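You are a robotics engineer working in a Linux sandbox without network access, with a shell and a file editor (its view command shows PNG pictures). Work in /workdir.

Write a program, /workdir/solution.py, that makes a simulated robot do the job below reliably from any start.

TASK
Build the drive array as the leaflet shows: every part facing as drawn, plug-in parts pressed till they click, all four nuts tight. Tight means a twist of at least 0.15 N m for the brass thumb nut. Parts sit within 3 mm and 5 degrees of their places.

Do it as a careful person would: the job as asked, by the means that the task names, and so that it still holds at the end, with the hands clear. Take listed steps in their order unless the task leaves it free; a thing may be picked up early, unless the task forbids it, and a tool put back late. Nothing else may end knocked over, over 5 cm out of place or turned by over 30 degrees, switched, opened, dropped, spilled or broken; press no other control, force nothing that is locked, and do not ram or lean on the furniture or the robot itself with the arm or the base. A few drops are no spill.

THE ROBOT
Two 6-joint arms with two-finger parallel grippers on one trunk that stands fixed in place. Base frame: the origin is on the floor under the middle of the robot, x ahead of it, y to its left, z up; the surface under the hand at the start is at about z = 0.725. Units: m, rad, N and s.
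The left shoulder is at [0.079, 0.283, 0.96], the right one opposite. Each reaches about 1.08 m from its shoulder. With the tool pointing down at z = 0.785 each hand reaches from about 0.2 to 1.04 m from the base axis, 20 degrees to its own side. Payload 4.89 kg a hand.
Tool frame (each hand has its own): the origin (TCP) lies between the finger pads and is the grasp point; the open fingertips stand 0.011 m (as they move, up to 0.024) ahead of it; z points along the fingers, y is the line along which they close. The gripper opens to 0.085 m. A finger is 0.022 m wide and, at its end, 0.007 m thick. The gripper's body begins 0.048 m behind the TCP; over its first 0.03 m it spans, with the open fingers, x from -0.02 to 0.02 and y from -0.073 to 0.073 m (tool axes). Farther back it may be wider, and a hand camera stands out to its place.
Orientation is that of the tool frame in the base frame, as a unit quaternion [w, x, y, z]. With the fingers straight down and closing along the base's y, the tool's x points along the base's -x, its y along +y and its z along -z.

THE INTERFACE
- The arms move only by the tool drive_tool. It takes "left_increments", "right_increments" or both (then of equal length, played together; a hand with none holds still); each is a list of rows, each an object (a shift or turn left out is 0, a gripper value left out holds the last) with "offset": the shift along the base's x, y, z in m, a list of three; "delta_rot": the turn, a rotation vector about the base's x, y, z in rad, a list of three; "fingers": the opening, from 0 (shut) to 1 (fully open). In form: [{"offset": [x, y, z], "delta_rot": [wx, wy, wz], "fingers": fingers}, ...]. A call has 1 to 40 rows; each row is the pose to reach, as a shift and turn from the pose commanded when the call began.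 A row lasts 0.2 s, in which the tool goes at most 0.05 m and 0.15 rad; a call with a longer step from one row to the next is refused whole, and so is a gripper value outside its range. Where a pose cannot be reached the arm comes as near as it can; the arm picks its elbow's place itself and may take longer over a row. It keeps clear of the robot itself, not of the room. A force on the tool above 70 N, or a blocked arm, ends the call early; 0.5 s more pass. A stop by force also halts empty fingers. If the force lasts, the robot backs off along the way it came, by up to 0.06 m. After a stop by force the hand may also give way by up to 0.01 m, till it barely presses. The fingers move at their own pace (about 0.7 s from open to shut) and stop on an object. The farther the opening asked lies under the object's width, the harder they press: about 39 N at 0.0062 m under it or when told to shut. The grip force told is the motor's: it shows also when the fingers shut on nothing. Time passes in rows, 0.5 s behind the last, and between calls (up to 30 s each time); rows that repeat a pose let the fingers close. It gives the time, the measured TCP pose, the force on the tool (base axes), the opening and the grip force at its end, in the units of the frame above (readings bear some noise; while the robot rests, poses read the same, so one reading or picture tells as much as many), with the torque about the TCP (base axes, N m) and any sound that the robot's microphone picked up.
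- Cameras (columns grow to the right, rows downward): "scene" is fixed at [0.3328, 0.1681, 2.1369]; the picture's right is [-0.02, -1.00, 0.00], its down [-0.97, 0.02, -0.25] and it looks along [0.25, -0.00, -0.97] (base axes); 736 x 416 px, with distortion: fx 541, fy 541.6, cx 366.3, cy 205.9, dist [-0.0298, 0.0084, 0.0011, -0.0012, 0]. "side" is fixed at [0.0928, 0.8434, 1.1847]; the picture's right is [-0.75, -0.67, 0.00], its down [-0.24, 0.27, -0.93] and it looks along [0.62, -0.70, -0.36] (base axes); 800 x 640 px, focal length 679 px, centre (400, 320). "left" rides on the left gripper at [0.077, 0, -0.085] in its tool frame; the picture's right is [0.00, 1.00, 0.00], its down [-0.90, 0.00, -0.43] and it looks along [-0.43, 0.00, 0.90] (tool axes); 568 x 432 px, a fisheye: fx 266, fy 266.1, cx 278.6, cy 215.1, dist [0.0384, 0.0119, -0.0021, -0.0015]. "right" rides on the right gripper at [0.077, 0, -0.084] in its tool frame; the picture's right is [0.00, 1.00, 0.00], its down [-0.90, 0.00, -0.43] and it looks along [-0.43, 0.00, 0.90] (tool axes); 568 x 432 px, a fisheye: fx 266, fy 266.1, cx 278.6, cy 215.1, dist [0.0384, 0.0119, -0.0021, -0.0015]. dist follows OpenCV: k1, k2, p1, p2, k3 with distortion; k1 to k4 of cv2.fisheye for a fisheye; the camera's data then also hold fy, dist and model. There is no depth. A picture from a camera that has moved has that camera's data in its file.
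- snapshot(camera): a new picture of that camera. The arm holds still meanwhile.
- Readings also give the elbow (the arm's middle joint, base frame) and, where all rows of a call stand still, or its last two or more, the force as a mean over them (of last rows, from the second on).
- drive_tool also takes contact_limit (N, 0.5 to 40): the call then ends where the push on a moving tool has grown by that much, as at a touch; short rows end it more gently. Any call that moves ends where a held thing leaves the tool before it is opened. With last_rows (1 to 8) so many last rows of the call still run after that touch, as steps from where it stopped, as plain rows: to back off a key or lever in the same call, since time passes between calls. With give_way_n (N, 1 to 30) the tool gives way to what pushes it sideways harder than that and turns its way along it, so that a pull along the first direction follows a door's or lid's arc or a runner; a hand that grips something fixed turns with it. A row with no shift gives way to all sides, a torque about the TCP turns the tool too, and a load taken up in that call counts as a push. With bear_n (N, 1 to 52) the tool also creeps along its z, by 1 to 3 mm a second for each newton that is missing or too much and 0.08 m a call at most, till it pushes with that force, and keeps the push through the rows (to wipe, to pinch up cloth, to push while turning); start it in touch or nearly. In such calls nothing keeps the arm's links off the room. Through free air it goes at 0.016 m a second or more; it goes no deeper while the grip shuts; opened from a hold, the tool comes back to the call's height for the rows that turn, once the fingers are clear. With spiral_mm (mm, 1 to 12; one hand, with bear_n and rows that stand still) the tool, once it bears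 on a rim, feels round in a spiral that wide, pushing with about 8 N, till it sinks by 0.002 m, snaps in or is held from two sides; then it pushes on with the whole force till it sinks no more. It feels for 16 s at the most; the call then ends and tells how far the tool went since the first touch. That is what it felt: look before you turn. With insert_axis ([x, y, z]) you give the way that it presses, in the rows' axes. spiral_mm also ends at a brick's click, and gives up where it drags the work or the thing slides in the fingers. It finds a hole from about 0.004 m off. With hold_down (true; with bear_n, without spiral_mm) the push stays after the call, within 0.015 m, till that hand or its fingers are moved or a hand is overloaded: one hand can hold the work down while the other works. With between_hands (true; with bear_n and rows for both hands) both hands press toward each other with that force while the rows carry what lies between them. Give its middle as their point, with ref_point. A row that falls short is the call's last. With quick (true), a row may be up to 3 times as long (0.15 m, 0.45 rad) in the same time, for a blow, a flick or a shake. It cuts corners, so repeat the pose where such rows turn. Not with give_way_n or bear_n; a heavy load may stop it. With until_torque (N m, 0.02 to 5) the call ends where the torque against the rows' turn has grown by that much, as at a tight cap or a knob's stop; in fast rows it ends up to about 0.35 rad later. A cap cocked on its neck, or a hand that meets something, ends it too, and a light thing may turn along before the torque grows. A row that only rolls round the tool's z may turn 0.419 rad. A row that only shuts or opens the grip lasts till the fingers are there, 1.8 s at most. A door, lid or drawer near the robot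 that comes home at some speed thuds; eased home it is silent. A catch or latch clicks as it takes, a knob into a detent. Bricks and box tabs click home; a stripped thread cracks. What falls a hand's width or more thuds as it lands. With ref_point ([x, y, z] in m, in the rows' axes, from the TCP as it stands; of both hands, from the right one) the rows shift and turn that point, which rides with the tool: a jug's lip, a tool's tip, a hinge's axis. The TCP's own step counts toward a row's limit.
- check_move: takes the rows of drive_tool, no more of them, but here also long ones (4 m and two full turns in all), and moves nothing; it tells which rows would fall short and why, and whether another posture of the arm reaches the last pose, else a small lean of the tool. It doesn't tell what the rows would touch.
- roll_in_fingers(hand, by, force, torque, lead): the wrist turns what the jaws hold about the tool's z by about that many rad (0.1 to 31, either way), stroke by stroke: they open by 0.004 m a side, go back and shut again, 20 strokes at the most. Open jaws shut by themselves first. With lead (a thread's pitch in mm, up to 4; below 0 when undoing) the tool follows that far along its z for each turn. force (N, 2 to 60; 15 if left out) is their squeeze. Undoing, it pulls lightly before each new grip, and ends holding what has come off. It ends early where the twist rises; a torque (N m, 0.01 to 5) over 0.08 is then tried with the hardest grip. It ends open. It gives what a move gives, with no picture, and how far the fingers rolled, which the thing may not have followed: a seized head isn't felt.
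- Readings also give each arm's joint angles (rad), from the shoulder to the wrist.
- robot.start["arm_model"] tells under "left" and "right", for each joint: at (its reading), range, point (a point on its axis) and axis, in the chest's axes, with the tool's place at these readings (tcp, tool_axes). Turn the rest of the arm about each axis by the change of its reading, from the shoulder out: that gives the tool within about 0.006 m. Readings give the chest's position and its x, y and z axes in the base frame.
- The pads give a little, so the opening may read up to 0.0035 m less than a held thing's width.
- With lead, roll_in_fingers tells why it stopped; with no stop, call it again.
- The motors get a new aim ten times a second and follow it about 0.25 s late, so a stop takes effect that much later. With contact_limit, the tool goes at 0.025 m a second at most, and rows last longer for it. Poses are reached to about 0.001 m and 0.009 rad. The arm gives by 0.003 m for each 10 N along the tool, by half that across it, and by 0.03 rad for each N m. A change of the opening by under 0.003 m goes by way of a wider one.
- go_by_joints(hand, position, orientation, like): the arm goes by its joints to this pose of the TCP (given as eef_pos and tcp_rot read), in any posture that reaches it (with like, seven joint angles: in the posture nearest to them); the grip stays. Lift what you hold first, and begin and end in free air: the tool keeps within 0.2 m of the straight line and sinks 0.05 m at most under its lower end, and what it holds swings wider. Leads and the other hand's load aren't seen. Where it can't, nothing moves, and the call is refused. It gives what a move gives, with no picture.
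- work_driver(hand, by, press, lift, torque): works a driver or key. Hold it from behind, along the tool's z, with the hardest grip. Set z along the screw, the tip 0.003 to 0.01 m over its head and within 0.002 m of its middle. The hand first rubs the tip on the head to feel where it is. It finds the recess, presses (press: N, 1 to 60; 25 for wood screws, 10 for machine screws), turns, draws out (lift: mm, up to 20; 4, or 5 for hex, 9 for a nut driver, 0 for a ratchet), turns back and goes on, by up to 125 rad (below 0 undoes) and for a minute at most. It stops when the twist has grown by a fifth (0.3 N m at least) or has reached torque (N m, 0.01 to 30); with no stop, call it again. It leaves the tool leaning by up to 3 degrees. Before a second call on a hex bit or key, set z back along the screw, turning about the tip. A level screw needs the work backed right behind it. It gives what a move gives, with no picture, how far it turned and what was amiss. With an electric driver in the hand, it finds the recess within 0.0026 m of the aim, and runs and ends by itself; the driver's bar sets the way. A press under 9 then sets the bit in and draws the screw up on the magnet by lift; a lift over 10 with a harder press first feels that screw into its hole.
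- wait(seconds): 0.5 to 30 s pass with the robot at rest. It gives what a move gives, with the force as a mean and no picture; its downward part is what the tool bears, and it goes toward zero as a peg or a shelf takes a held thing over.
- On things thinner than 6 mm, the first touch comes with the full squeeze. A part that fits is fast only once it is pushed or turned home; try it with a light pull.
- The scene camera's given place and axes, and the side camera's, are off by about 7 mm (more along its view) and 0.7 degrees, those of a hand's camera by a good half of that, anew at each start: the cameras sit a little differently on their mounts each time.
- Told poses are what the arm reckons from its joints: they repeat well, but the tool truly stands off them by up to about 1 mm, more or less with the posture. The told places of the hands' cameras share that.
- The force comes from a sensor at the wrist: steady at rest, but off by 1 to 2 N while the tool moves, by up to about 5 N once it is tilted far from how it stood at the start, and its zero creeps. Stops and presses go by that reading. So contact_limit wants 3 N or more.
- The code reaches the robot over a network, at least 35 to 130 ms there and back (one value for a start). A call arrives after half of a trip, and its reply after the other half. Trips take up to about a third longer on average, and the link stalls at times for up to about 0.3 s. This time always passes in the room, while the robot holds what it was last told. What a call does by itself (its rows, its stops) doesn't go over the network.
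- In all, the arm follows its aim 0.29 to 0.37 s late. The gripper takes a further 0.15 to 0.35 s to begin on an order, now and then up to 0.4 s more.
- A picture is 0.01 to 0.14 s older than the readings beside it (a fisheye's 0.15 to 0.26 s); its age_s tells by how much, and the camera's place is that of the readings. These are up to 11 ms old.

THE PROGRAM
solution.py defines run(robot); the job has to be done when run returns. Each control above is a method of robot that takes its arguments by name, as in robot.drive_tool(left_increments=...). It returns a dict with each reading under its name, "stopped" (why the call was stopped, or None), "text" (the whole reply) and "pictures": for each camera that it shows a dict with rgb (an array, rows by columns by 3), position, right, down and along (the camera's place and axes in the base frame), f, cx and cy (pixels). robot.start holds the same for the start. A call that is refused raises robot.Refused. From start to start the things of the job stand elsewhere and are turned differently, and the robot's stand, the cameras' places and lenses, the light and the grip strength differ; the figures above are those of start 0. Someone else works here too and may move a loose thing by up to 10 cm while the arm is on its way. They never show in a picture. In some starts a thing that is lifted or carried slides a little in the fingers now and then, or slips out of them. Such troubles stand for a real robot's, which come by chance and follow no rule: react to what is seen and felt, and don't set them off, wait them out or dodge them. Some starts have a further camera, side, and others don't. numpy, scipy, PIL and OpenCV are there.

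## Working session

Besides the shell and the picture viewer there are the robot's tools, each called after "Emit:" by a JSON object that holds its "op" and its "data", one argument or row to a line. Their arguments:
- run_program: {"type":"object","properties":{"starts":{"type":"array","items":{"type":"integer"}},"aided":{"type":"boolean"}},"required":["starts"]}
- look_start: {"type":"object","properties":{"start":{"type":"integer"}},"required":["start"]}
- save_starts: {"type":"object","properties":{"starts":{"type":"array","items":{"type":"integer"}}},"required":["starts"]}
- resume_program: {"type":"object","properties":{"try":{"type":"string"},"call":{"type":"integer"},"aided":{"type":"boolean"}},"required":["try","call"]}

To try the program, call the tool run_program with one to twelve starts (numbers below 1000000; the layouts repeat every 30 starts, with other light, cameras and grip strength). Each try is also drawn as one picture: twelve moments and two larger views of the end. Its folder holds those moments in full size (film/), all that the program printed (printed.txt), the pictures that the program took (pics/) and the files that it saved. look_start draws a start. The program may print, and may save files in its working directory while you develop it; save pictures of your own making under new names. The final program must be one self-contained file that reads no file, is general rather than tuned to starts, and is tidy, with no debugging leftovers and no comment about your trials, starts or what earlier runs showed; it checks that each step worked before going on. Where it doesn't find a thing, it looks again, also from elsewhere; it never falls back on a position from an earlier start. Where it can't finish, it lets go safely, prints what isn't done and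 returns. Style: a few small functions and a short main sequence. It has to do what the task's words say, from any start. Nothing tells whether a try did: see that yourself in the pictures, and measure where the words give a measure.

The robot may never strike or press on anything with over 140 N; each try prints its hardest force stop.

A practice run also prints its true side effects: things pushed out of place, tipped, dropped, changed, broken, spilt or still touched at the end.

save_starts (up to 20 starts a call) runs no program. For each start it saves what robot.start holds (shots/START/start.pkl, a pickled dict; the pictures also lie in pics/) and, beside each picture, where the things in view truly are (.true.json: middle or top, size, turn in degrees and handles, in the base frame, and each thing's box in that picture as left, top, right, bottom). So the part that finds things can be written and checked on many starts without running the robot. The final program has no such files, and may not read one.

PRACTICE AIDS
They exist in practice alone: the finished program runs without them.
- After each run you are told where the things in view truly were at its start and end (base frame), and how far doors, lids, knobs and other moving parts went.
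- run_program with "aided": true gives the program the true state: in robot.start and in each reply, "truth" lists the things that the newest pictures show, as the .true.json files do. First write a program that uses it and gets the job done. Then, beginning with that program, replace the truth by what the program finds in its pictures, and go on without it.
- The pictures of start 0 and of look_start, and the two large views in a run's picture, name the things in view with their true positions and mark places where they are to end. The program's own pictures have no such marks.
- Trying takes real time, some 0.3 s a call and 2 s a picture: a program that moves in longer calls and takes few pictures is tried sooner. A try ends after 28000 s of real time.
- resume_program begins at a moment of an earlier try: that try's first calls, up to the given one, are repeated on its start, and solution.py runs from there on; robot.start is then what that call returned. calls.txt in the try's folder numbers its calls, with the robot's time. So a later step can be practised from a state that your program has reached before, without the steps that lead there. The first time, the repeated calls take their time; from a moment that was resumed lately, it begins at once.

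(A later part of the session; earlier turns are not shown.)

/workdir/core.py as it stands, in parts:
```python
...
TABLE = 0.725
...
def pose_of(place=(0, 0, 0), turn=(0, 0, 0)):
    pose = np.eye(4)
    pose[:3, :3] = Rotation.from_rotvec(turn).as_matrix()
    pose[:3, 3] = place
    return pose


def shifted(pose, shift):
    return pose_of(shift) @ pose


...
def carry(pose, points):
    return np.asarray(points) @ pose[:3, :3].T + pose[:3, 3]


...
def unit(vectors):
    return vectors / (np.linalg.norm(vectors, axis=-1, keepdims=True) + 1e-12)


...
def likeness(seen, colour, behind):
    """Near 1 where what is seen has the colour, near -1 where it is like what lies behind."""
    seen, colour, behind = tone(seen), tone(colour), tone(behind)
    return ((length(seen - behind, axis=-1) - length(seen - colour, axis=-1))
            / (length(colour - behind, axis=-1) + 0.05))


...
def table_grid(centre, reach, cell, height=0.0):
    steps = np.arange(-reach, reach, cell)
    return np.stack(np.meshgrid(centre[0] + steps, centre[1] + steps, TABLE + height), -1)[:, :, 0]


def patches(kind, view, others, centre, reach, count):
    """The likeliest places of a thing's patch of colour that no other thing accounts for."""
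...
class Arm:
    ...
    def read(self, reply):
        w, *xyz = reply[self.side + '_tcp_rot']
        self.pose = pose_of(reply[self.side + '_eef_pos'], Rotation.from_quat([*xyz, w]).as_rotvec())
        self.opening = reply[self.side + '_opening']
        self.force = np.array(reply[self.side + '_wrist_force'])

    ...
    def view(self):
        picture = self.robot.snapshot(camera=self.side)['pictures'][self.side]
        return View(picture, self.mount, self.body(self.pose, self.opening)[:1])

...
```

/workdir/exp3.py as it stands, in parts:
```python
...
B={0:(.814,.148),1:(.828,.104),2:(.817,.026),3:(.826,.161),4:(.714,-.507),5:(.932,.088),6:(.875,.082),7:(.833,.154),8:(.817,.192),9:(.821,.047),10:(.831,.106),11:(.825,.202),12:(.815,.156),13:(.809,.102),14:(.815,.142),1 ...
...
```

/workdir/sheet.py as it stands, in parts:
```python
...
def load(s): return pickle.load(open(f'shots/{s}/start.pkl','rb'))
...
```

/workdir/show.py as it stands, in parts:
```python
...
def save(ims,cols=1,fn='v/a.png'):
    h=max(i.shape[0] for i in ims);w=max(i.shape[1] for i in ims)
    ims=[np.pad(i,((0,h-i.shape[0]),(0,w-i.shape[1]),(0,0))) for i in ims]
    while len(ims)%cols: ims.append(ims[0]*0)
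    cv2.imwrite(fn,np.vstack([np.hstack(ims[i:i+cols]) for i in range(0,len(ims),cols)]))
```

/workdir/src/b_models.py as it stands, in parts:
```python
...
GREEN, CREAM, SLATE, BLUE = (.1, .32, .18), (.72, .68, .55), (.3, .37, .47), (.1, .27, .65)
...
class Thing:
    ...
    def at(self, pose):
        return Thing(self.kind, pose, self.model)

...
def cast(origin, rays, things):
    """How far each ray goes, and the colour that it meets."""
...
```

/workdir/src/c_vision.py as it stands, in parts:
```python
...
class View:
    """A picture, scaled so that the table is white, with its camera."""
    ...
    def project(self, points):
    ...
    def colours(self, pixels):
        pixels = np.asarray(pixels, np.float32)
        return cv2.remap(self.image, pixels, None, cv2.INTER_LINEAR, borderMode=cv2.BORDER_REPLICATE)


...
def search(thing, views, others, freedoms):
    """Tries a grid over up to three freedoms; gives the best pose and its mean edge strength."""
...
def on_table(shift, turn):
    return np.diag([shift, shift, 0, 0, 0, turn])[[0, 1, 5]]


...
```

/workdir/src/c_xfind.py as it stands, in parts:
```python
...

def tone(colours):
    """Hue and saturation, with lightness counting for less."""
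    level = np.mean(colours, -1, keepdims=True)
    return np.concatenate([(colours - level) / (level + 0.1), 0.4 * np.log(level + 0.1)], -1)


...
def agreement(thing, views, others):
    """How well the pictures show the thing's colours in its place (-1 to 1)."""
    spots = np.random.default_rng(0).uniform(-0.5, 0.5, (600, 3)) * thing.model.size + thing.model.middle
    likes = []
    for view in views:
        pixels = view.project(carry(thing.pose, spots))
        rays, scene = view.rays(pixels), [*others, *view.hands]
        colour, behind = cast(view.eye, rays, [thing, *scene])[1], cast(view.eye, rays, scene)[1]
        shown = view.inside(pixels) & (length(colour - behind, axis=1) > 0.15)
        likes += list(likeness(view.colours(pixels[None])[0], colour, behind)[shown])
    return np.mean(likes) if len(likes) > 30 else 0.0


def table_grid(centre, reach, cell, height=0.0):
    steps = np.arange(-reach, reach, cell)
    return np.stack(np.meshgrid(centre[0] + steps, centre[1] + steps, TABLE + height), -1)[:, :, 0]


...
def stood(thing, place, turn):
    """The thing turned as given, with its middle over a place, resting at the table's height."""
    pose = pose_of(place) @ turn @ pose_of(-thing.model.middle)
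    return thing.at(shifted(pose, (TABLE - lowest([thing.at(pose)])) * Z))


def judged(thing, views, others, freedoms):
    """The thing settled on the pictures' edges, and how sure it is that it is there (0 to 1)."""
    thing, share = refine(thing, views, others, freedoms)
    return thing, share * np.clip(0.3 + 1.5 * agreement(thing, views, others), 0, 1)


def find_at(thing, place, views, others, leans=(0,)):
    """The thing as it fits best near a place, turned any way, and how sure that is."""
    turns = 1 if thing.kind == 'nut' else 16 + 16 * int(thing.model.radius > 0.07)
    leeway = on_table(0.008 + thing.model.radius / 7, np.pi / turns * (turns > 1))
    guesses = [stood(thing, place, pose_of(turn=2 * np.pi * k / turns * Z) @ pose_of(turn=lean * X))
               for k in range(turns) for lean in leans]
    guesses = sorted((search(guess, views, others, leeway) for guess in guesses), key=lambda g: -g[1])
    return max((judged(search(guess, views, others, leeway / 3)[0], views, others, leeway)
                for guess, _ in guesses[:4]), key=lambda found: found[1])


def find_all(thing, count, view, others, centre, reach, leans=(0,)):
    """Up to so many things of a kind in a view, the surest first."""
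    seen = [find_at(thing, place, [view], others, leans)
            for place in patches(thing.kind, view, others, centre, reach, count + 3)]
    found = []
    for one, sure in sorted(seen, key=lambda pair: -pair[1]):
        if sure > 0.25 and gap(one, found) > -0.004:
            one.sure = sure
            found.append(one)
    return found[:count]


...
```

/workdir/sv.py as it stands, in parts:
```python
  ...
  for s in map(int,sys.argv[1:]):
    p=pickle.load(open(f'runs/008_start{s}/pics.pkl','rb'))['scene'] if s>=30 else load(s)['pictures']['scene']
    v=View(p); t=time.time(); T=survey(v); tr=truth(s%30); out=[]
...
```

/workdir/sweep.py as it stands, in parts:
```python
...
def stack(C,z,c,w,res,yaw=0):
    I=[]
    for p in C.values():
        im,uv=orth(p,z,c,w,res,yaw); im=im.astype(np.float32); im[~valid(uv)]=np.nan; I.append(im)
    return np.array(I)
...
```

```bash
cd /workdir && cat src/d_arm.py src/f_plan.py exp_head.py
```

```text
# ---------------------------------------------------------------- the arms

UPPER_ARM, FOREARM, WRIST_LINK, WRIST_OFFSET, HAND_LENGTH = 0.425, 0.392, 0.1, 0.134, 0.242
WIDE_OPEN, ROLL_LIMIT = 0.085, 2.9


def pointing_down(place, yaw):
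    """The tool's pose with the fingers straight down; at yaw 0 the camera is on the robot's side."""
    return pose_of(place, yaw * Z) @ pose_of(turn=np.pi * Y)


def rod(start, end, width):
    """A square rod between two points, to keep clear of."""
    turn = Rotation.align_vectors([end - start], [Z])[0].as_rotvec()
    solid = box(0, 0, width, width, -width / 2, length(end - start) / MM + width / 2, UNSEEN)
    return Thing('arm', pose_of(start, turn), Model([solid]))


class Arm:
    """One arm: where it reaches, and how it is driven."""

    def __init__(self, robot, side):
        self.robot, self.side, self.inward = robot, side, -1 if side == 'left' else 1
        self.root = np.add(robot.start['chest position'], robot.start['arm_model'][side]['point'][0])
        self.mount, self.held, self.heard = None, None, ''
        self.read(robot.start)

    def read(self, reply):
        w, *xyz = reply[self.side + '_tcp_rot']
        self.pose = pose_of(reply[self.side + '_eef_pos'], Rotation.from_quat([*xyz, w]).as_rotvec())
        self.opening = reply[self.side + '_opening']
        self.force = np.array(reply[self.side + '_wrist_force'])

    def call(self, control, **arguments):
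        reply = getattr(self.robot, control)(**arguments)
        self.read(reply)
        return reply

    def wrist(self, pose):
        """The wrist's middle, the axis of the joint there, and the elbow's axis."""
        middle = pose[:3, 3] - HAND_LENGTH * pose[:3, 2]
        x, y, _ = middle - self.root
        pan = np.arctan2(y, x) - self.inward * np.arcsin(min(WRIST_OFFSET / np.hypot(x, y), 1))
        across = np.array([-np.sin(pan), np.cos(pan), 0])
        return middle, unit(np.cross(pose[:3, 2], across)), across

    def slack(self, pose):
        """How much farther the arm could stretch at this pose."""
        middle, axis, across = self.wrist(pose)
        end = middle - WRIST_LINK * axis - self.inward * WRIST_OFFSET * across
        return UPPER_ARM + FOREARM - length(end - self.root)

    def roll(self, pose):
        """The angle of the last joint, about the tool's z."""
        axis = self.wrist(pose)[1]
        return np.arctan2(axis @ pose[:3, 1], -axis @ pose[:3, 0])

    def reaches(self, pose, slack=0.006):
        return slack <= self.slack(pose) < 0.55 and abs(self.roll(pose)) < ROLL_LIMIT

    def within_reach(self, pose):
        """The pose, drawn towards the shoulder as far as it has to be."""
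        while (missing := 0.008 - self.slack(pose)) > 0:
            inwards = unit((self.root - self.wrist(pose)[0]) * (1, 1, 0))
            pose = shifted(pose, (missing + MM) * inwards)
        return pose

    def body(self, pose, opening):
        """The hand, its camera and the wrist's links at this pose."""
        middle, axis, across = self.wrist(pose)
        knee = middle - WRIST_LINK * axis
        return [Thing('hand', pose, gripper(round(opening, 3))), Thing('camera', pose, CAMERA_BOX),
                rod(middle, knee, 84), rod(knee, knee - self.inward * WRIST_OFFSET * across, 84)]

    def line(self, start, end, step=0.04):
        """Poses along a straight line; the wrist rolls the way round that its limits allow."""
        normal = np.cross(start[:3, 2], end[:3, 2])
        swing = unit(normal) * np.arctan2(length(normal), start[:3, 2] @ end[:3, 2])
        twist = turn_between(turned(start, swing), end) @ end[:3, 2]
        twist += 2 * np.pi * round((self.roll(end) - self.roll(start) - twist) / (2 * np.pi))
        shift = end[:3, 3] - start[:3, 3]
        count = int(max(length(shift) / step, (length(swing) + abs(twist)) / 0.13)) + 1
        return [shifted(turned(start, t * swing), t * shift) @ pose_of(turn=t * twist * Z)
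                for t in np.arange(1, count + 1) / count]

    def drive(self, poses, opening=None, **options):
        """Follows the poses; gives why it was stopped, if it was."""
        for first in range(0, len(poses), 22):
            rows = [{'offset': (pose - self.pose)[:3, 3].tolist(),
                     'delta_rot': turn_between(self.pose, pose).tolist()}
                    for pose in poses[first:first + 22]]
            if opening is not None:
                rows[0]['fingers'] = min(opening / WIDE_OPEN, 1)
            reply = self.call('drive_tool', **{self.side + '_increments': rows}, **options)
            self.heard += reply['text']
            if reply['stopped']:
                return reply['stopped']

    def move(self, goal, opening=None, step=0.04, **options):
        """Goes straight to a pose. A short last row makes the arm land exactly."""
        poses = self.line(self.pose, goal, step)
        back = (self.pose - goal)[:3, 3]
        if length(back) / len(poses) > 8 * MM:
            poses.insert(-1, shifted(goal, 4 * MM * unit(back)))
        return self.drive(poses, opening, **options)

    def open_to(self, opening):
        self.drive([self.pose], opening)

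    def view(self):
        picture = self.robot.snapshot(camera=self.side)['pictures'][self.side]
        return View(picture, self.mount, self.body(self.pose, self.opening)[:1])

# ---------------------------------------------------------------- planning grips and ways

# Where each part's underside ends up in the kit (mm), in the order of the leaflet's steps.
SEATS = [('battery', 66.1, 64.1, 22.6), ('memory module', 64, -5.2, 22.6),
         ('memory module', 64, -26.2, 22.6), ('heat sink', 66.1, 28, 26),
         ('boot stick', 64, -69.6, 22.6), ('controller card', 64, -47.3, 22.6),
         ('fan', -65, 50, 22.6), ('fan', 3, 50, 22.6), ('dust filter', -38.2, -66.1, 22.6),
         *[('drive', x, -12, 22.6) for x in (-82, -54, -26, 2)], ('top plate', 0, 0, 138),
         *[('nut', x, y, 141) for x, y in POSTS]]

# How a part may be gripped: the turn of the fingers (degrees from closing along its y),
# the width and the height of the fingertips (mm), and where along it (mm).
GRIPS = {
    'battery': [(0, 18, 11.5, (0, -8, 8))],
    'memory module': [(0, 4, 18, (0, -10, 10))],
    'heat sink': [(90, 40, 13, (0, -6, 6)), (0, 40, 13, (0, -6, 6))],
    'boot stick': [(0, 8, 27, (0,)), (90, 17, 27, (0,))],
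    'controller card': [(0, 1.6, 42, (20,))],
    'fan': [(0, 15, 46, (0, -10, 10)), (90, 60, 40, (0,))],
    'dust filter': [(0, 6, 41, (0, -18, 18, -30, 30))],
    'drive': [(90, 9.5, 78, (0,))],
    'top plate': [(0, 12, 14, (0,))],
    'nut': [(turn, 22, 4, (0,)) for turn in range(0, 180, 30)],
    'base': [(0, 9, 52, (-12, -40, -68))],
}
TILTS = (0, 0.2, -0.2, 0.4, -0.4, 0.6, -0.6, 0.8, -0.8)
CARRY_HEIGHT = TABLE + 0.175


class Grip:
    """The tool's pose in a part's frame, with the fingers tilted about the line they close on."""

    def __init__(self, turn, width, height, along, tilt, flip):
        self.width, self.cost = width * MM, abs(tilt) + abs(along) / 100
        self.pose = (pose_of(turn=np.radians(turn) * Z) @ pointing_down((along * MM, 0, height * MM), flip)
                     @ pose_of(turn=tilt * Y) @ pose_of(-fingertip(self.width) * Z))


def grips_of(kind):
    return sorted((Grip(turn, width, height, along, tilt, flip)
                   for turn, width, height, places in GRIPS[kind] for along in places
                   for tilt in TILTS for flip in (0, np.pi)), key=lambda grip: grip.cost)


def room_for(arm, pose, width, obstacles, rise):
    """How wide the fingers can open around a grip, and their clearance; None if it won't do."""
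    if pose[2, 2] > -0.6 or not all(arm.reaches(shifted(pose, up * Z)) for up in (0, rise)):
        return None
    for spare, wanted in ((0.016, 0.004), (0.011, 0.002), (0.007, 0.001)):
        opening = min(width + spare, WIDE_OPEN)
        clearance = min(gap(piece, obstacles) for up in (0, 0.02, 0.045, 0.075)
                        for piece in arm.body(shifted(pose, up * Z), opening))
        if clearance > wanted:
            return opening, clearance

import pickle, time
PICS = {}
def P(x,y,yaw,z=TABLE): return pose_of((x,y,z),(0,0,np.radians(yaw)))
def txt(p): return f"{np.round(p[:3,3]*1000,1)} {np.round(Rotation.from_matrix(p[:3,:3]).as_euler('ZYX',degrees=True),2)}"
NAMES={'backup battery':'battery','copper heat sink':'heat sink','cooling fan':'fan','array drive':'drive','brass thumb nut':'nut'}
def from_truth(t):
    kind=NAMES.get(t['name'],t['name']); p=P(*t['centre'][:2],t['yaw'],t['foot_top_z'][0])
    if kind=='controller card': p=p@pose_of((0,0.0037,0))
    return Thing(kind,p)
class Spy:
    def __init__(s,r): s.r=r; s.start=r.start; s.Refused=r.Refused; s.n=0; s.last=None
    def __getattr__(s,k):
        def f(**a):
            s.n+=1; r=getattr(s.r,k)(**a)
            if k=='snapshot': s.pic=dict(r['pictures'][a['camera']])
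            else: s.last=r
            return r
        return f
def look(arm,name,things):
    v=arm.view(); PICS[name]=dict(arm.robot.pic,mount=arm.mount,tool=arm.pose,opening=arm.opening,things=[(t.kind,t.pose) for t in things]); return v
def say(arm,label):
    r=arm.robot.last; extra=[l for l in r['text'].split('\n') if not l.startswith(('left','right','chest','time_s'))]
    print(f"  #{arm.robot.n} {label}: {txt(arm.pose)} F{arm.force} T{r[arm.side+'_torque']} open {arm.opening} grip {r[arm.side+'_grasp_force']} stopped={r['stopped']} {extra}")
def travel(arm,goal,opening=None,held=None):
    def high(p):
        body=arm.body(p,arm.opening)+([held[0].at(p@inverse(held[1]))] if held else [])
        return arm.within_reach(shifted(p,max(0,TABLE+0.16-lowest(body))*Z))
    a,b=high(arm.pose),high(goal)
    arm.drive(arm.line(arm.pose,a)+arm.line(a,b),opening)
    arm.move(goal)
def park(arm): travel(arm,pointing_down((0.42,-arm.inward*0.42,1.05),0),0.085)
def run(robot):
    try: go(Spy(robot))
    finally: pickle.dump(PICS,open('pics.pkl','wb'))
```

```bash
cd /workdir && cat dv.py show.py tr.py lf.py sheet.py build.sh pp.sh; cat exp1.py
```

```text
from core import *
import pickle, show
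def overlay(view,things,others=(),s=3,pad=25,box=None):
    im=cv2.resize(show.gam((view.image[...,::-1]*215).clip(0,255),.65),None,fx=s,fy=s,interpolation=cv2.INTER_CUBIC); P=[]
    for t in things:
        e=Edges(view,t,[o for o in [*things,*others] if o is not t])
        if not len(e.local): continue
        px=view.project(carry(t.pose,e.local)); off,st=e.nearest(t.pose,3); P.append(px)
        for p,o,q in zip(px,off,st): cv2.circle(im,tuple(np.rint((p+.5)*s-.5).astype(int)),1 if s>2 else 0,(0,255,255) if abs(o)<1.2 and q>.35 else (0,0,255),-1)
    if box is None:
        P=np.vstack(P) if P else np.array([[0,0],[568,432]]); box=(*np.maximum(P.min(0)-pad,0),*(P.max(0)+pad))
    x0,y0,x1,y1=[int(v*s) for v in box]; im=im[y0:y1,x0:x1]
    return np.ascontiguousarray(im[::-1,::-1] if view.fisheye else im)
def handview(p,opening=0.085,mount=np.eye(4)):
    v=View(p,mount); c=np.eye(4); c[:3,:3]=np.array([[0,1,0],[-.9026,0,-.4305],[-.4305,0,.9026]]).T; c[:3,3]=[.0765,0,-.084]
    v.hands=[Thing('hand',v.pose@inverse(c),gripper(opening))]; return v
def P(x,y,yaw,z=TABLE): return pose_of((x,y,z),(0,0,np.radians(yaw)))
def txt(t): 
    r=Rotation.from_matrix(t.pose[:3,:3]).as_euler('ZYX',degrees=True)
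    return f"{t.kind} {np.round(t.pose[:3,3]*1000,1)} {np.round(r,2)}"
def runview(p):
    v=View(p,p['mount'],[Thing('hand',p['tool'],gripper(round(p['opening'],3)))]); return v
def runthings(p): return [Thing(k,q) for k,q in p['things']]
def raw(view,thing,s=3,pad=15,g=.65):
    c=carry(thing.pose,thing.model.middle+np.array(list(itertools.product((-.5,.5),repeat=3)))*thing.model.size); px=view.project(c)
    x0,y0=np.maximum(px.min(0)-pad,0).astype(int); x1,y1=(px.max(0)+pad).astype(int)
    im=show.gam((view.image[y0:y1,x0:x1,::-1]*215).clip(0,255),g)
    return np.ascontiguousarray(cv2.resize(im,None,fx=s,fy=s,interpolation=cv2.INTER_CUBIC)[::-1,::-1])
import numpy as np,cv2
def gam(im,g=.6): return (255*(im/255.)**g).astype(np.uint8)
def crop(p,x0,y0,x1,y1,s,g=.6):
    return cv2.resize(gam(p['rgb'][::-1,::-1,::-1][y0:y1,x0:x1],g),None,fx=s,fy=s,interpolation=cv2.INTER_CUBIC)
def save(ims,cols=1,fn='v/a.png'):
    h=max(i.shape[0] for i in ims);w=max(i.shape[1] for i in ims)
    ims=[np.pad(i,((0,h-i.shape[0]),(0,w-i.shape[1]),(0,0))) for i in ims]
    while len(ims)%cols: ims.append(ims[0]*0)
    cv2.imwrite(fn,np.vstack([np.hstack(ims[i:i+cols]) for i in range(0,len(ims),cols)]))
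import json,glob
def truth(s):
    out=[]
    for c in ['scene','left','right','side']:
        for t in json.load(open(f'shots/{s}/pics/000_{c}.true.json'))['things']:
            if not any(o['name']==t['name'] and o['centre']==t['centre'] for o in out): out.append(t)
    return out
if __name__=='__main__':
    names=set()
    for s in range(30):
        T=truth(s)
        print(s,len(T),'; '.join(f"{t['name'].split()[-1][:4]} {t['centre'][0]:.2f},{t['centre'][1]:.2f},{t['yaw']:.0f}" for t in sorted(T,key=lambda t:t['name'])))
        names|={(t['name'],tuple(t['size']),tuple(t['foot_top_z'])) for t in T}
    for n in sorted(names): print(n)
from ortho import *
from show import *
import json
B={0:(.814,.148),1:(.828,.104),2:(.817,.026),3:(.826,.161),4:(.714,-.507),5:(.932,.088),6:(.875,.082),7:(.833,.154),8:(.817,.192),9:(.821,.047),10:(.831,.106),11:(.825,.202),12:(.815,.156),13:(.809,.102),14:(.815,.142),15:(.806,.243),16:(.882,.046),17:(.806,.154),18:(.815,.147),19:(.883,.053),20:(.818,.21),21:(.822,.147),22:(.803,.045),23:(.812,.195),24:(.811,.254),25:(.829,.15),26:(.808,.149),27:(.816,.161),28:(.916,.104),29:(.828,.029)}
if __name__=='__main__':
  ims=[]
  for s in range(30):
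    p=load(s)['pictures']['scene']; a=np.radians(-45 if s==4 else 0); R=np.array([[np.cos(a),-np.sin(a),0],[np.sin(a),np.cos(a),0],[0,0,1]])
    u,v=np.meshgrid(np.arange(.3,-.3,-.002),np.arange(.33,-.03,-.002))
    X=(np.array([.11,0,0])+u[...,None]*[0,1,0]+v[...,None]*np.array([.527,0,.85]))@R.T+[*B[s],.73]
    uv=project(p,X).astype(np.float32); im=cv2.remap(p['rgb'],uv[...,0],uv[...,1],cv2.INTER_CUBIC)[...,::-1].copy()
    cv2.rectangle(im,(45,15),(255,165),(0,0,255)); cv2.putText(im,str(s),(5,20),0,.6,(0,0,255),2); ims.append(im)
  save(ims,5)
import pickle,sys,numpy as np,cv2
def load(s): return pickle.load(open(f'shots/{s}/start.pkl','rb'))
if __name__=='__main__':
    for k in range(3):
        ims=[]
        for s in range(k*10,k*10+10):
            im=load(s)['pictures']['scene']['rgb']
            im=im[:, :, ::-1].copy(); 
            cv2.putText(im,str(s),(10,30),0,1,(0,0,255),2)
            ims.append(cv2.resize(im,(736,416)))
        cv2.imwrite(f'v/sheet{k}.png',np.vstack([np.hstack(ims[i:i+2]) for i in range(0,10,2)]))
#!/bin/bash
cd /workdir; cat src/[a-y]_*.py > core.py; cat core.py ${1:-src/z_main.py} > solution.py
#!/bin/bash
sed -e 's/np.float64//g' -e "s/stopped in row \([0-9]*\) ([a-z]* hand): the force on the tool changed by as much as was asked; the commanded pose now lies on the row's line, as far along as the tool got/CONTACT\1/g" -e 's/stopped=None//' -e 's/\[\]//' -e 's/  */ /g' $1

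import pickle, time
PICS = {}
def P(x,y,yaw,z=TABLE): return pose_of((x,y,z),(0,0,np.radians(yaw)))
def txt(p): return f"{np.round(p[:3,3]*1000,1)} {np.round(Rotation.from_matrix(p[:3,:3]).as_euler('ZYX',degrees=True),2)}"
NAMES={'backup battery':'battery','copper heat sink':'heat sink','cooling fan':'fan','array drive':'drive','brass thumb nut':'nut'}
def from_truth(t):
    kind=NAMES.get(t['name'],t['name']); p=P(*t['centre'][:2],t['yaw'],t['foot_top_z'][0])
    if kind=='controller card': p=p@pose_of((0,0.0037,0))
    return Thing(kind,p)
class Spy:
    def __init__(s,r): s.r=r; s.start=r.start; s.Refused=r.Refused; s.n=0; s.last=None
    def __getattr__(s,k):
        def f(**a):
            s.n+=1; r=getattr(s.r,k)(**a)
            if k=='snapshot': s.pic=dict(r['pictures'][a['camera']])
            else: s.last=r
            return r
        return f
def look(arm,name,things):
    v=arm.view(); PICS[name]=dict(arm.robot.pic,mount=arm.mount,tool=arm.pose,opening=arm.opening,things=[(t.kind,t.pose) for t in things]); return v
def say(arm,label):
    r=arm.robot.last; extra=[l for l in r['text'].split('\n') if not l.startswith(('left','right','chest','time_s'))]
    print(f"  #{arm.robot.n} {label}: {txt(arm.pose)} F{arm.force} T{r[arm.side+'_torque']} open {arm.opening} grip {r[arm.side+'_grasp_force']} stopped={r['stopped']} {extra}")
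def travel(arm,goal,opening=None,held=None):
    def high(p):
        body=arm.body(p,arm.opening)+([held[0].at(p@inverse(held[1]))] if held else [])
        return arm.within_reach(shifted(p,max(0,TABLE+0.16-lowest(body))*Z))
    a,b=high(arm.pose),high(goal)
    arm.drive(arm.line(arm.pose,a)+arm.line(a,b),opening)
    arm.move(goal)
def park(arm): travel(arm,pointing_down((0.42,-arm.inward*0.42,1.05),0),0.085)
def run(robot):
    try: go(Spy(robot))
    finally: pickle.dump(PICS,open('pics.pkl','wb'))
def go(robot):
    arms=[Arm(robot,s) for s in ('left','right')]
    things=[from_truth(t) for t in robot.start['truth']]
    base=Thing('base',P(.803,.045,-90))
    for a in arms: park(a)
    for a in arms:
        views=[]
        for k,(dx,dy,yaw) in enumerate([(-.06,.06,0),(0,.07,90),(0.02,0,180),(0,-.07,-90),(-.06,-.06,0)]):
            p=a.within_reach(pointing_down(base.pose[:3,3]+(dx,dy,.19),np.radians(yaw)))
            if not a.reaches(p): p=turned(p,Z*0.3*np.sign(a.roll(p)))
            travel(a,p,0.085); print('miss',txt(inverse(p)@a.pose)); views.append(look(a,f'cal{a.side}{k}',[base]))
        a.mount,b=calibrate(views,base,things); base.pose=b.pose; print(a.side,txt(a.mount),txt(b.pose))
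        # touch
        spot=np.array([.66,.32 if a.side=='left' else -.35,.76])
        if a.side=='left': spot=np.array([.72,.13,.76])
        travel(a,pointing_down(spot,0),0.0); say(a,'over table')
        a.move(shifted(a.pose,-.02*Z),step=.001,contact_limit=3); say(a,'table touch')
        a.call('wait',seconds=0.5); say(a,'rest')
        park(a)
    things.append(base)
    sh=[Thing('table',pose_of((0,0,TABLE)))]
    last=None
    for n,(kind,*at) in enumerate(SEATS):
        cands=[t for t in things if t.kind==kind and t.carrier is None]
        if not cands: continue
        seat=pose_of(np.array(at)*MM); best=None
        for part in cands:
            obst=[t for t in things if t is not part]+sh
            seats=[seat]+([turned(seat,np.pi*Z)] if kind in('heat sink','top plate') else [])+([turned(seat,a*Z) for a in (1.57,3.14,-1.57)] if kind=='nut' else [])
            for g in grips_of(kind):
                if best and g.cost>best[0]: break
                for a in arms:
                    r1=room_for(a,part.pose@g.pose,g.width,obst,0.04)
                    for s in seats if r1 else []:
                        r2=room_for(a,base.pose@s@g.pose,g.width,obst,0.04 if kind in('nut','top plate') else 0.13)
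                        if r2:
                            c=g.cost+(a is not last)*0.05-min(r1[1],r2[1],0.005)*10+0.05
                            if not best or c<best[0]: best=c,part,g,a,s,r1,r2
        if not best: print('NO PLAN',kind); continue
        c,part,g,a,seat,r1,r2=best
        print('=====',n,kind,a.side,round(g.cost,2),txt(g.pose),r1,r2,'call',robot.n)
        if last is not None and last is not a: park(last)
        last=a; others=[t for t in things if t is not part]
        travel(a,a.within_reach(shifted(part.pose@g.pose,.09*Z)),max(r1[0],.06)); v1=look(a,f'{n}pick1',things)
        a.move(shifted(part.pose@g.pose,.04*Z)); v2=look(a,f'{n}pick2',things)
        f,share=fit(part,[v1,v2],others,on_table(.005,.06)); print('  truth',txt(part.pose),'seen',txt(f.pose),round(share,2))
        a.open_to(r1[0]); a.move(part.pose@g.pose,contact_limit=5); say(a,'down')
        a.open_to(0); say(a,'shut'); hold=inverse(part.pose)@a.pose
        look(a,f'{n}grip',things)
        a.move(shifted(a.pose,.04*Z),step=.01); say(a,'lifted')
        if a.opening<0.001: print('lost'); continue
        hold=g.pose.copy()
        travel(a,a.within_reach(shifted(base.pose@seat@hold,(.04 if kind in('nut','top plate') else .13)*Z)),held=(part,hold))
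        part.pose=a.pose@inverse(hold); v1=look(a,f'{n}seat1',things)
        b,share=fit(base,[v1],[t for t in things if t is not base],on_table(.006,.03)); print('  base',txt(b.pose),round(share,2)); 
        if share>.4: base.pose=b.pose
        top={'battery':10,'memory module':20,'heat sink':6,'boot stick':13,'controller card':28,'fan':29,'dust filter':29,'drive':45,'top plate':12,'nut':9}[kind]
        a.move(shifted(base.pose@seat@hold,(top+8)*MM*Z)); part.pose=a.pose@inverse(hold); v2=look(a,f'{n}seat2',things)
        b,share=fit(base,[v2],[t for t in things if t is not base],on_table(.004,.02)); print('  base',txt(b.pose),round(share,2))
        if share>.4: base.pose=b.pose
        f,share=refine(part,[v2],others,any_way(.003,.03)); print('  in hand',txt(inverse(part.pose)@f.pose),round(share,2))
        goal=base.pose@seat@hold
        a.move(shifted(goal,(top+4)*MM*Z)); say(a,'over')
        def depth(label):
            say(a,label); print('      rel',txt(inverse(base.pose@seat)@a.pose@inverse(hold)))
        a.move(shifted(goal,-.006*Z),step=.003,contact_limit=4); depth('touch')
        if kind=='nut':
            look(a,f'{n}on',things)
            for i in range(3):
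                a.call('roll_in_fingers',hand=a.side,by=31,torque=0.2,lead=1.0); depth('rolled')
                if 'twist' in a.robot.last['text']: break
        else:
            for lim in (8,8,8):
                a.move(shifted(a.pose,-.008*Z),step=.001,contact_limit=lim); depth('press')
                if a.force[2]>28: break
            a.move(shifted(a.pose,a.force[2]*.0003*Z)); depth('eased')
        a.open_to(r2[0]); a.move(shifted(a.pose,.045*Z),step=.01)
        part.pose=base.pose@seat; part.carrier=base
        a.open_to(0.085); v=look(a,f'{n}done',things)
        f,share=refine(part,[v],others,any_way(.003,.03)); print('  seated',txt(inverse(part.pose)@f.pose),round(share,2))
    park(last)
```

```bash
cd /workdir && ./build.sh exp3.py; cat > t4.py <<'E'
from sv import *
ims=[]
for s in (32,34,30,58):
    p=pickle.load(open(f'runs/008_start{s}/pics.pkl','rb'))['scene']; v=View(p)
    like=likeness(v.image,np.array(GREEN),np.ones(3))
    ims+=[(v.image[...,::-1]*215).clip(0,255).astype(np.uint8),np.repeat((like.clip(0,1)*255).astype(np.uint8)[...,None],3,2)]
    print(s,B[s%30],patches('base',v,[],(.7,0),.9,5).round(3))
    g=table_grid((.7,0),.9,.02,.023); print(g.shape,g[0,0],g[1,0],g[0,1])
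show.save(ims,2)
E
python t4.py
```

```text
32 (0.817, 0.026) [[ 0.827  0.08   0.748]
 [ 0.243  0.897  0.748]
 [ 0.197 -0.083  0.748]
 [ 1.037  0.547  0.748]]
(90, 90, 3) [-0.2   -0.9    0.748] [-0.2   -0.88   0.748] [-0.18  -0.9    0.748]
34 (0.714, -0.507) [[ 0.733 -0.55   0.748]
 [-0.083 -0.153  0.748]
 [ 1.457 -0.107  0.748]]
(90, 90, 3) [-0.2   -0.9    0.748] [-0.2   -0.88   0.748] [-0.18  -0.9    0.748]
30 (0.814, 0.148) [[ 0.873  0.127  0.748]
 [ 0.523 -0.69   0.748]
 [ 1.083  0.897  0.748]]
(90, 90, 3) [-0.2   -0.9    0.748] [-0.2   -0.88   0.748] [-0.18  -0.9    0.748]
58 (0.916, 0.104) [[0.967 0.103 0.748]
 [0.617 0.547 0.748]]
(90, 90, 3) [-0.2   -0.9    0.748] [-0.2   -0.88   0.748] [-0.18  -0.9    0.748]
```

View /workdir/v/a.png

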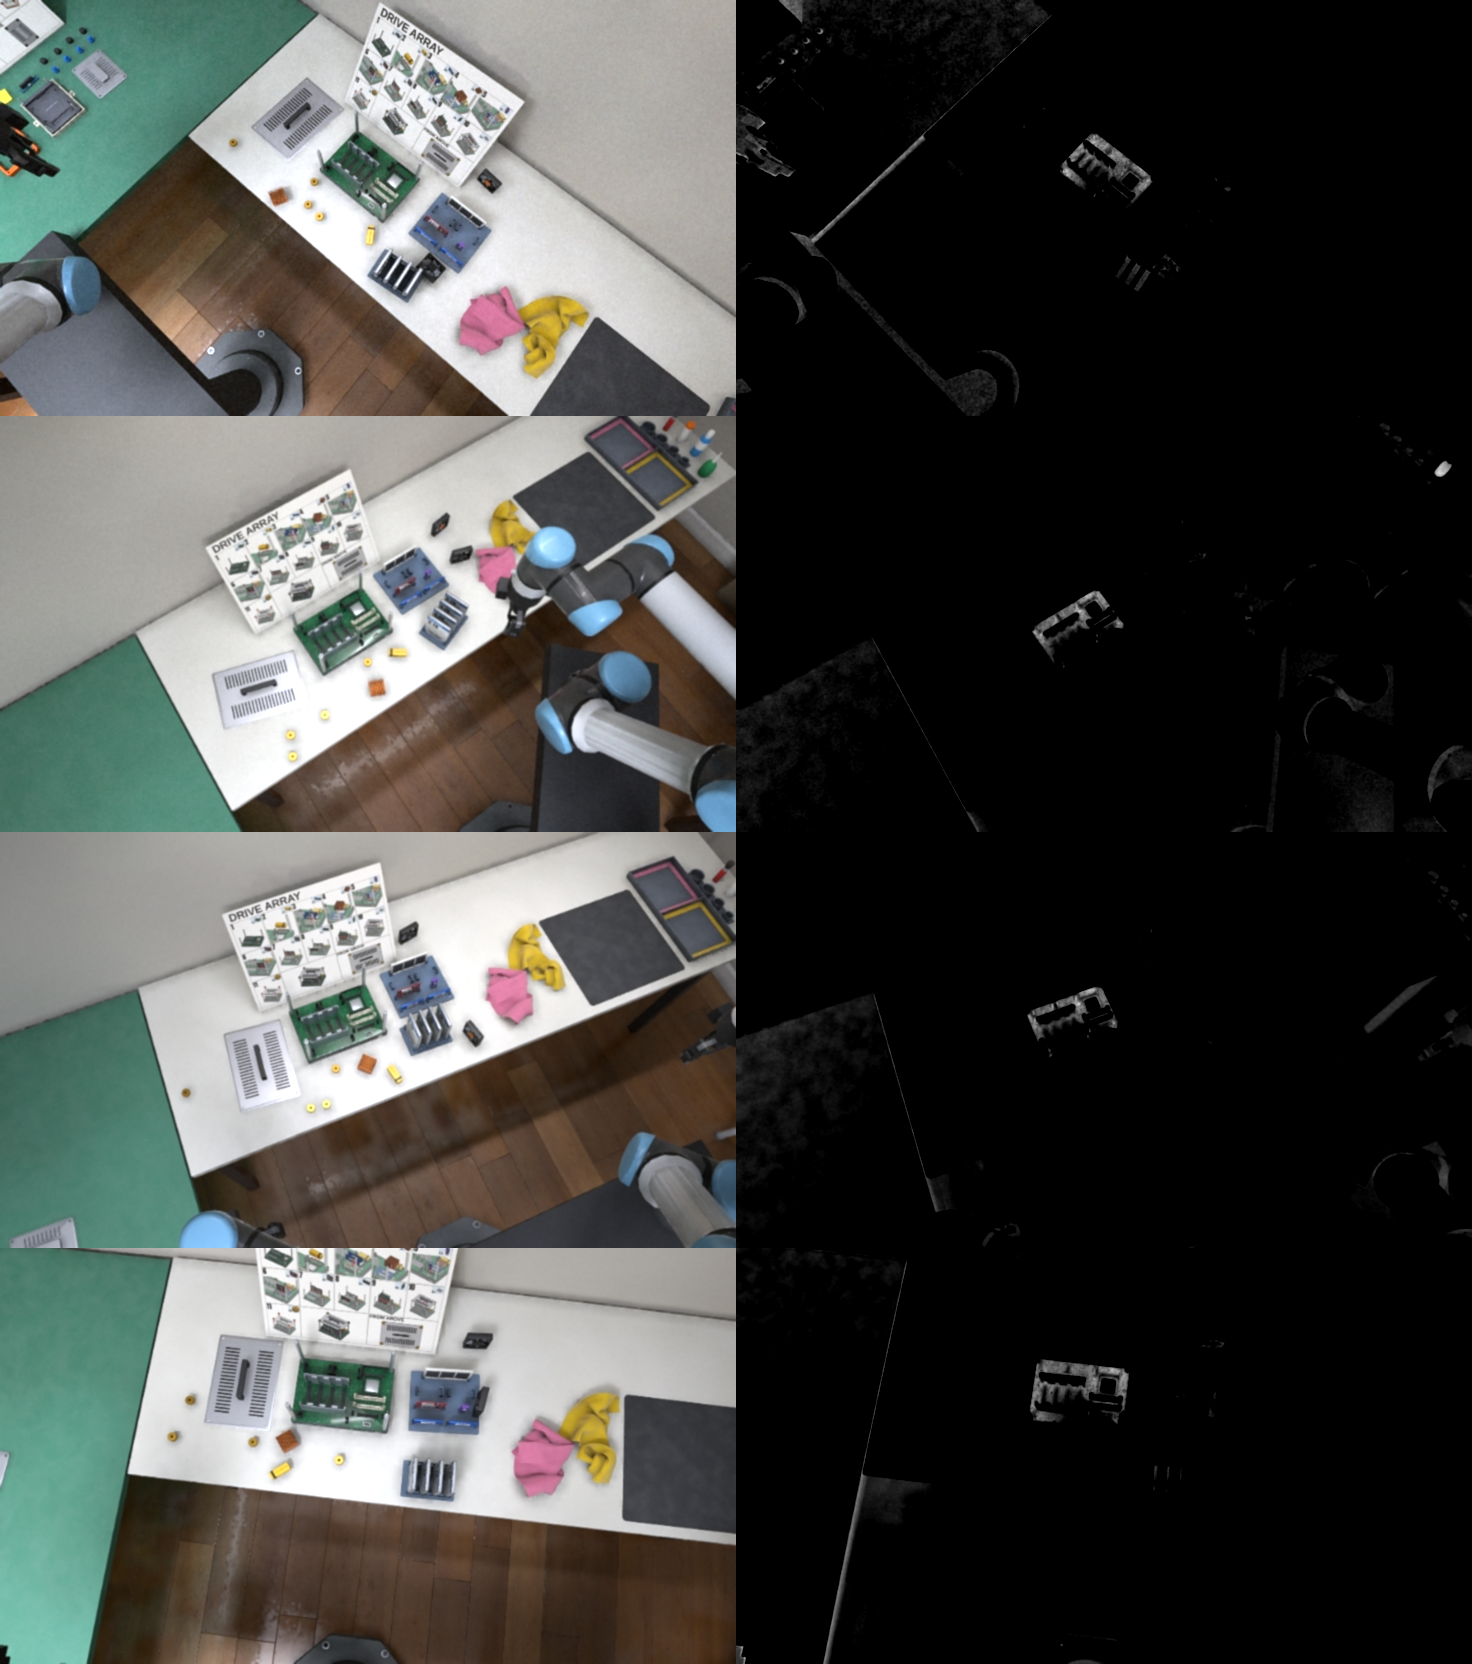

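```bash
cd /workdir && python - <<'E'
import re
s=open('src/c_xfind.py').read()
a=s.index('def find_at'); b=s.index('def find_all')
s=s[:a]+'''def slid(thing, view, others):
    """The thing slid over the table to where the picture is most like it, and how like that is."""
    spots = carry(thing.pose, thing.model.middle + (thing.model.size + 0.025) * SPREAD[:300])
    expected = tone(cast(view.eye, unit(spots - view.eye), [thing, *others])[1])
    known = np.isfinite(expected[:, 0])
    reach = 0.01 + 0.4 * thing.model.radius
    shifts = (table_grid((0, 0), reach, reach / 5) * (1, 1, 0)).reshape(-1, 3)
    seen = tone(view.colours(view.project(spots[known] + shifts[:, None])))
    seen, expected = (a - a.mean(-2, keepdims=True) for a in (seen, expected[known]))
    likes = unit(seen.reshape(len(shifts), -1)) @ unit(expected.ravel())
    return thing.at(shifted(thing.pose, shifts[likes.argmax()])), likes.max()


def find_at(thing, place, views, others, leans=(0,)):
    """The thing as it fits best near a place, turned any way, and how sure that is."""
    turns = 1 if thing.kind == 'nut' else 24
    leeway = on_table(0.005 + thing.model.radius / 12, np.pi / turns * (turns > 1))
    guesses = [stood(thing, place, pose_of(turn=2 * np.pi * k / turns * Z) @ pose_of(turn=lean * X))
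               for k in range(turns) for lean in leans]
    guesses = sorted((slid(guess, views[0], others) for guess in guesses), key=lambda g: -g[1])
    found = [judged(search(guess, views, others, leeway)[0], views, others, leeway)
             for guess, like in guesses[:4] if like > 0.3]
    thing.like=guesses[0][1]
    return max(found, key=lambda pair: pair[1], default=(thing, 0.0))


'''+s[b:]
s=s.replace("np.random.default_rng(0).uniform(-0.5, 0.5, (600, 3)) * thing.model.size + thing.model.middle","thing.model.middle + thing.model.size * SPREAD")
s=s.replace("\n\ndef tone","SPREAD = np.random.default_rng(0).uniform(-0.5, 0.5, (600, 3))\n\n\ndef tone")
s=s.replace("steps = np.arange(-reach, reach, cell)","steps = np.arange(-reach, reach + cell / 2, cell)")
open('src/c_xfind.py','w').write(s)
E
./build.sh exp3.py; export OMP_NUM_THREADS=1 OPENBLAS_NUM_THREADS=1; (python sv.py 30 31 33 35 36 37 > /tmp/o1 2>&1 &) ; python sv.py 32 34 58 42 38 39; sleep 3; cat /tmp/o1
```

```text
32 13s 10 base 0.51/10@-90 flet 0.00 tray 0.63@-90 rack 0.64@-84 late 0.39/24 sink 0.54/19 tery 0.44/453 fan 0.77/24 fan 0.64/17 nut 0.28
34 13s 10 base 0.46/20@-135 flet 0.00 tray 0.58@-135 sink 0.59/19 tery 0.37/528 fan 0.80/22 fan 0.65/23 nut 0.44 nut 0.38 nut 0.34
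58 11s 11 base 0.53/4@-90 flet 0.00 tray 0.74@-87 sink 0.72/4 tery 0.40/687 fan 0.85/1 fan 0.57/226 nut 0.46 nut 0.37 nut 0.32 nut 0.31
42 12s 12 base 0.42/32@-90 flet 0.00 tray 0.50@-103 rack 0.28@108 sink 0.73/24 tery 0.46/474 fan 0.39/850 fan 0.35/755 nut 0.30 nut 0.29 nut 0.27 nut 0.27
38 11s 11 base 0.49/17@-91 flet 0.00 tray 0.64@-92 rack 0.75@-103 sink 0.73/16 tery 0.33/450 fan 0.46/482 fan 0.44/980 nut 0.42 nut 0.32 nut 0.28
39 10s 10 base 0.46/12@-90 flet 0.00 tray 0.59@-90 rack 0.79@-91 sink 0.66/13 tery 0.41/491 fan 0.71/10 fan 0.53/149 nut 0.45 nut 0.29
30 15s 8 base 0.46/24@-91 flet 0.00 tray 0.48@-91 sink 0.70/19 tery 0.36/502 fan 0.69/19 fan 0.63/724 nut 0.36
31 12s 10 base 0.53/20@-90 flet 0.00 tray 0.74@-90 sink 0.67/8 tery 0.36/715 fan 0.79/12 fan 0.60/11 nut 0.37 nut 0.32 nut 0.28
33 10s 10 base 0.50/7@-90 flet 0.00 tray 0.59@-90 rack 0.77@-108 sink 0.56/8 tery 0.35/634 fan 0.72/8 fan 0.48/947 nut 0.28 nut 0.25
35 13s 11 base 0.50/29@-90 flet 0.00 tray 0.65@-96 rack 0.26@100 late 0.54/32 sink 0.77/14 tery 0.36/472 fan 0.85/17 fan 0.79/189 nut 0.37 nut 0.28
36 12s 12 base 0.49/24@-90 flet 0.00 tray 0.63@-93 rack 0.35@1 sink 0.88/11 tery 0.34/488 fan 0.81/6 fan 0.56/7 nut 0.50 nut 0.49 nut 0.48 nut 0.26
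```

```bash
cd /workdir && cat > t4.py <<'E'
from sv import *
ims=[]
for s in (30,31,32,33,34,35,36,37,38,39,42,58):
    p=pickle.load(open(f'runs/008_start{s}/pics.pkl','rb'))['scene']; v=View(p)
    c=np.array([*B[s%30],TABLE]); a=np.radians(-45 if s==34 else 0); R=pose_of(turn=a*Z)[:3,:3]
    u,w=np.meshgrid(np.arange(.55,-.6,-.0024),np.arange(.26,-.28,-.0024))
    g=c+np.stack([w,u,0*u+.01],-1)@R.T
    ims.append((v.colours(v.project(g))[...,::-1]*215).clip(0,255).astype(np.uint8))
show.save(ims,3)
E
python t4.py
```

```text
(no output)
```

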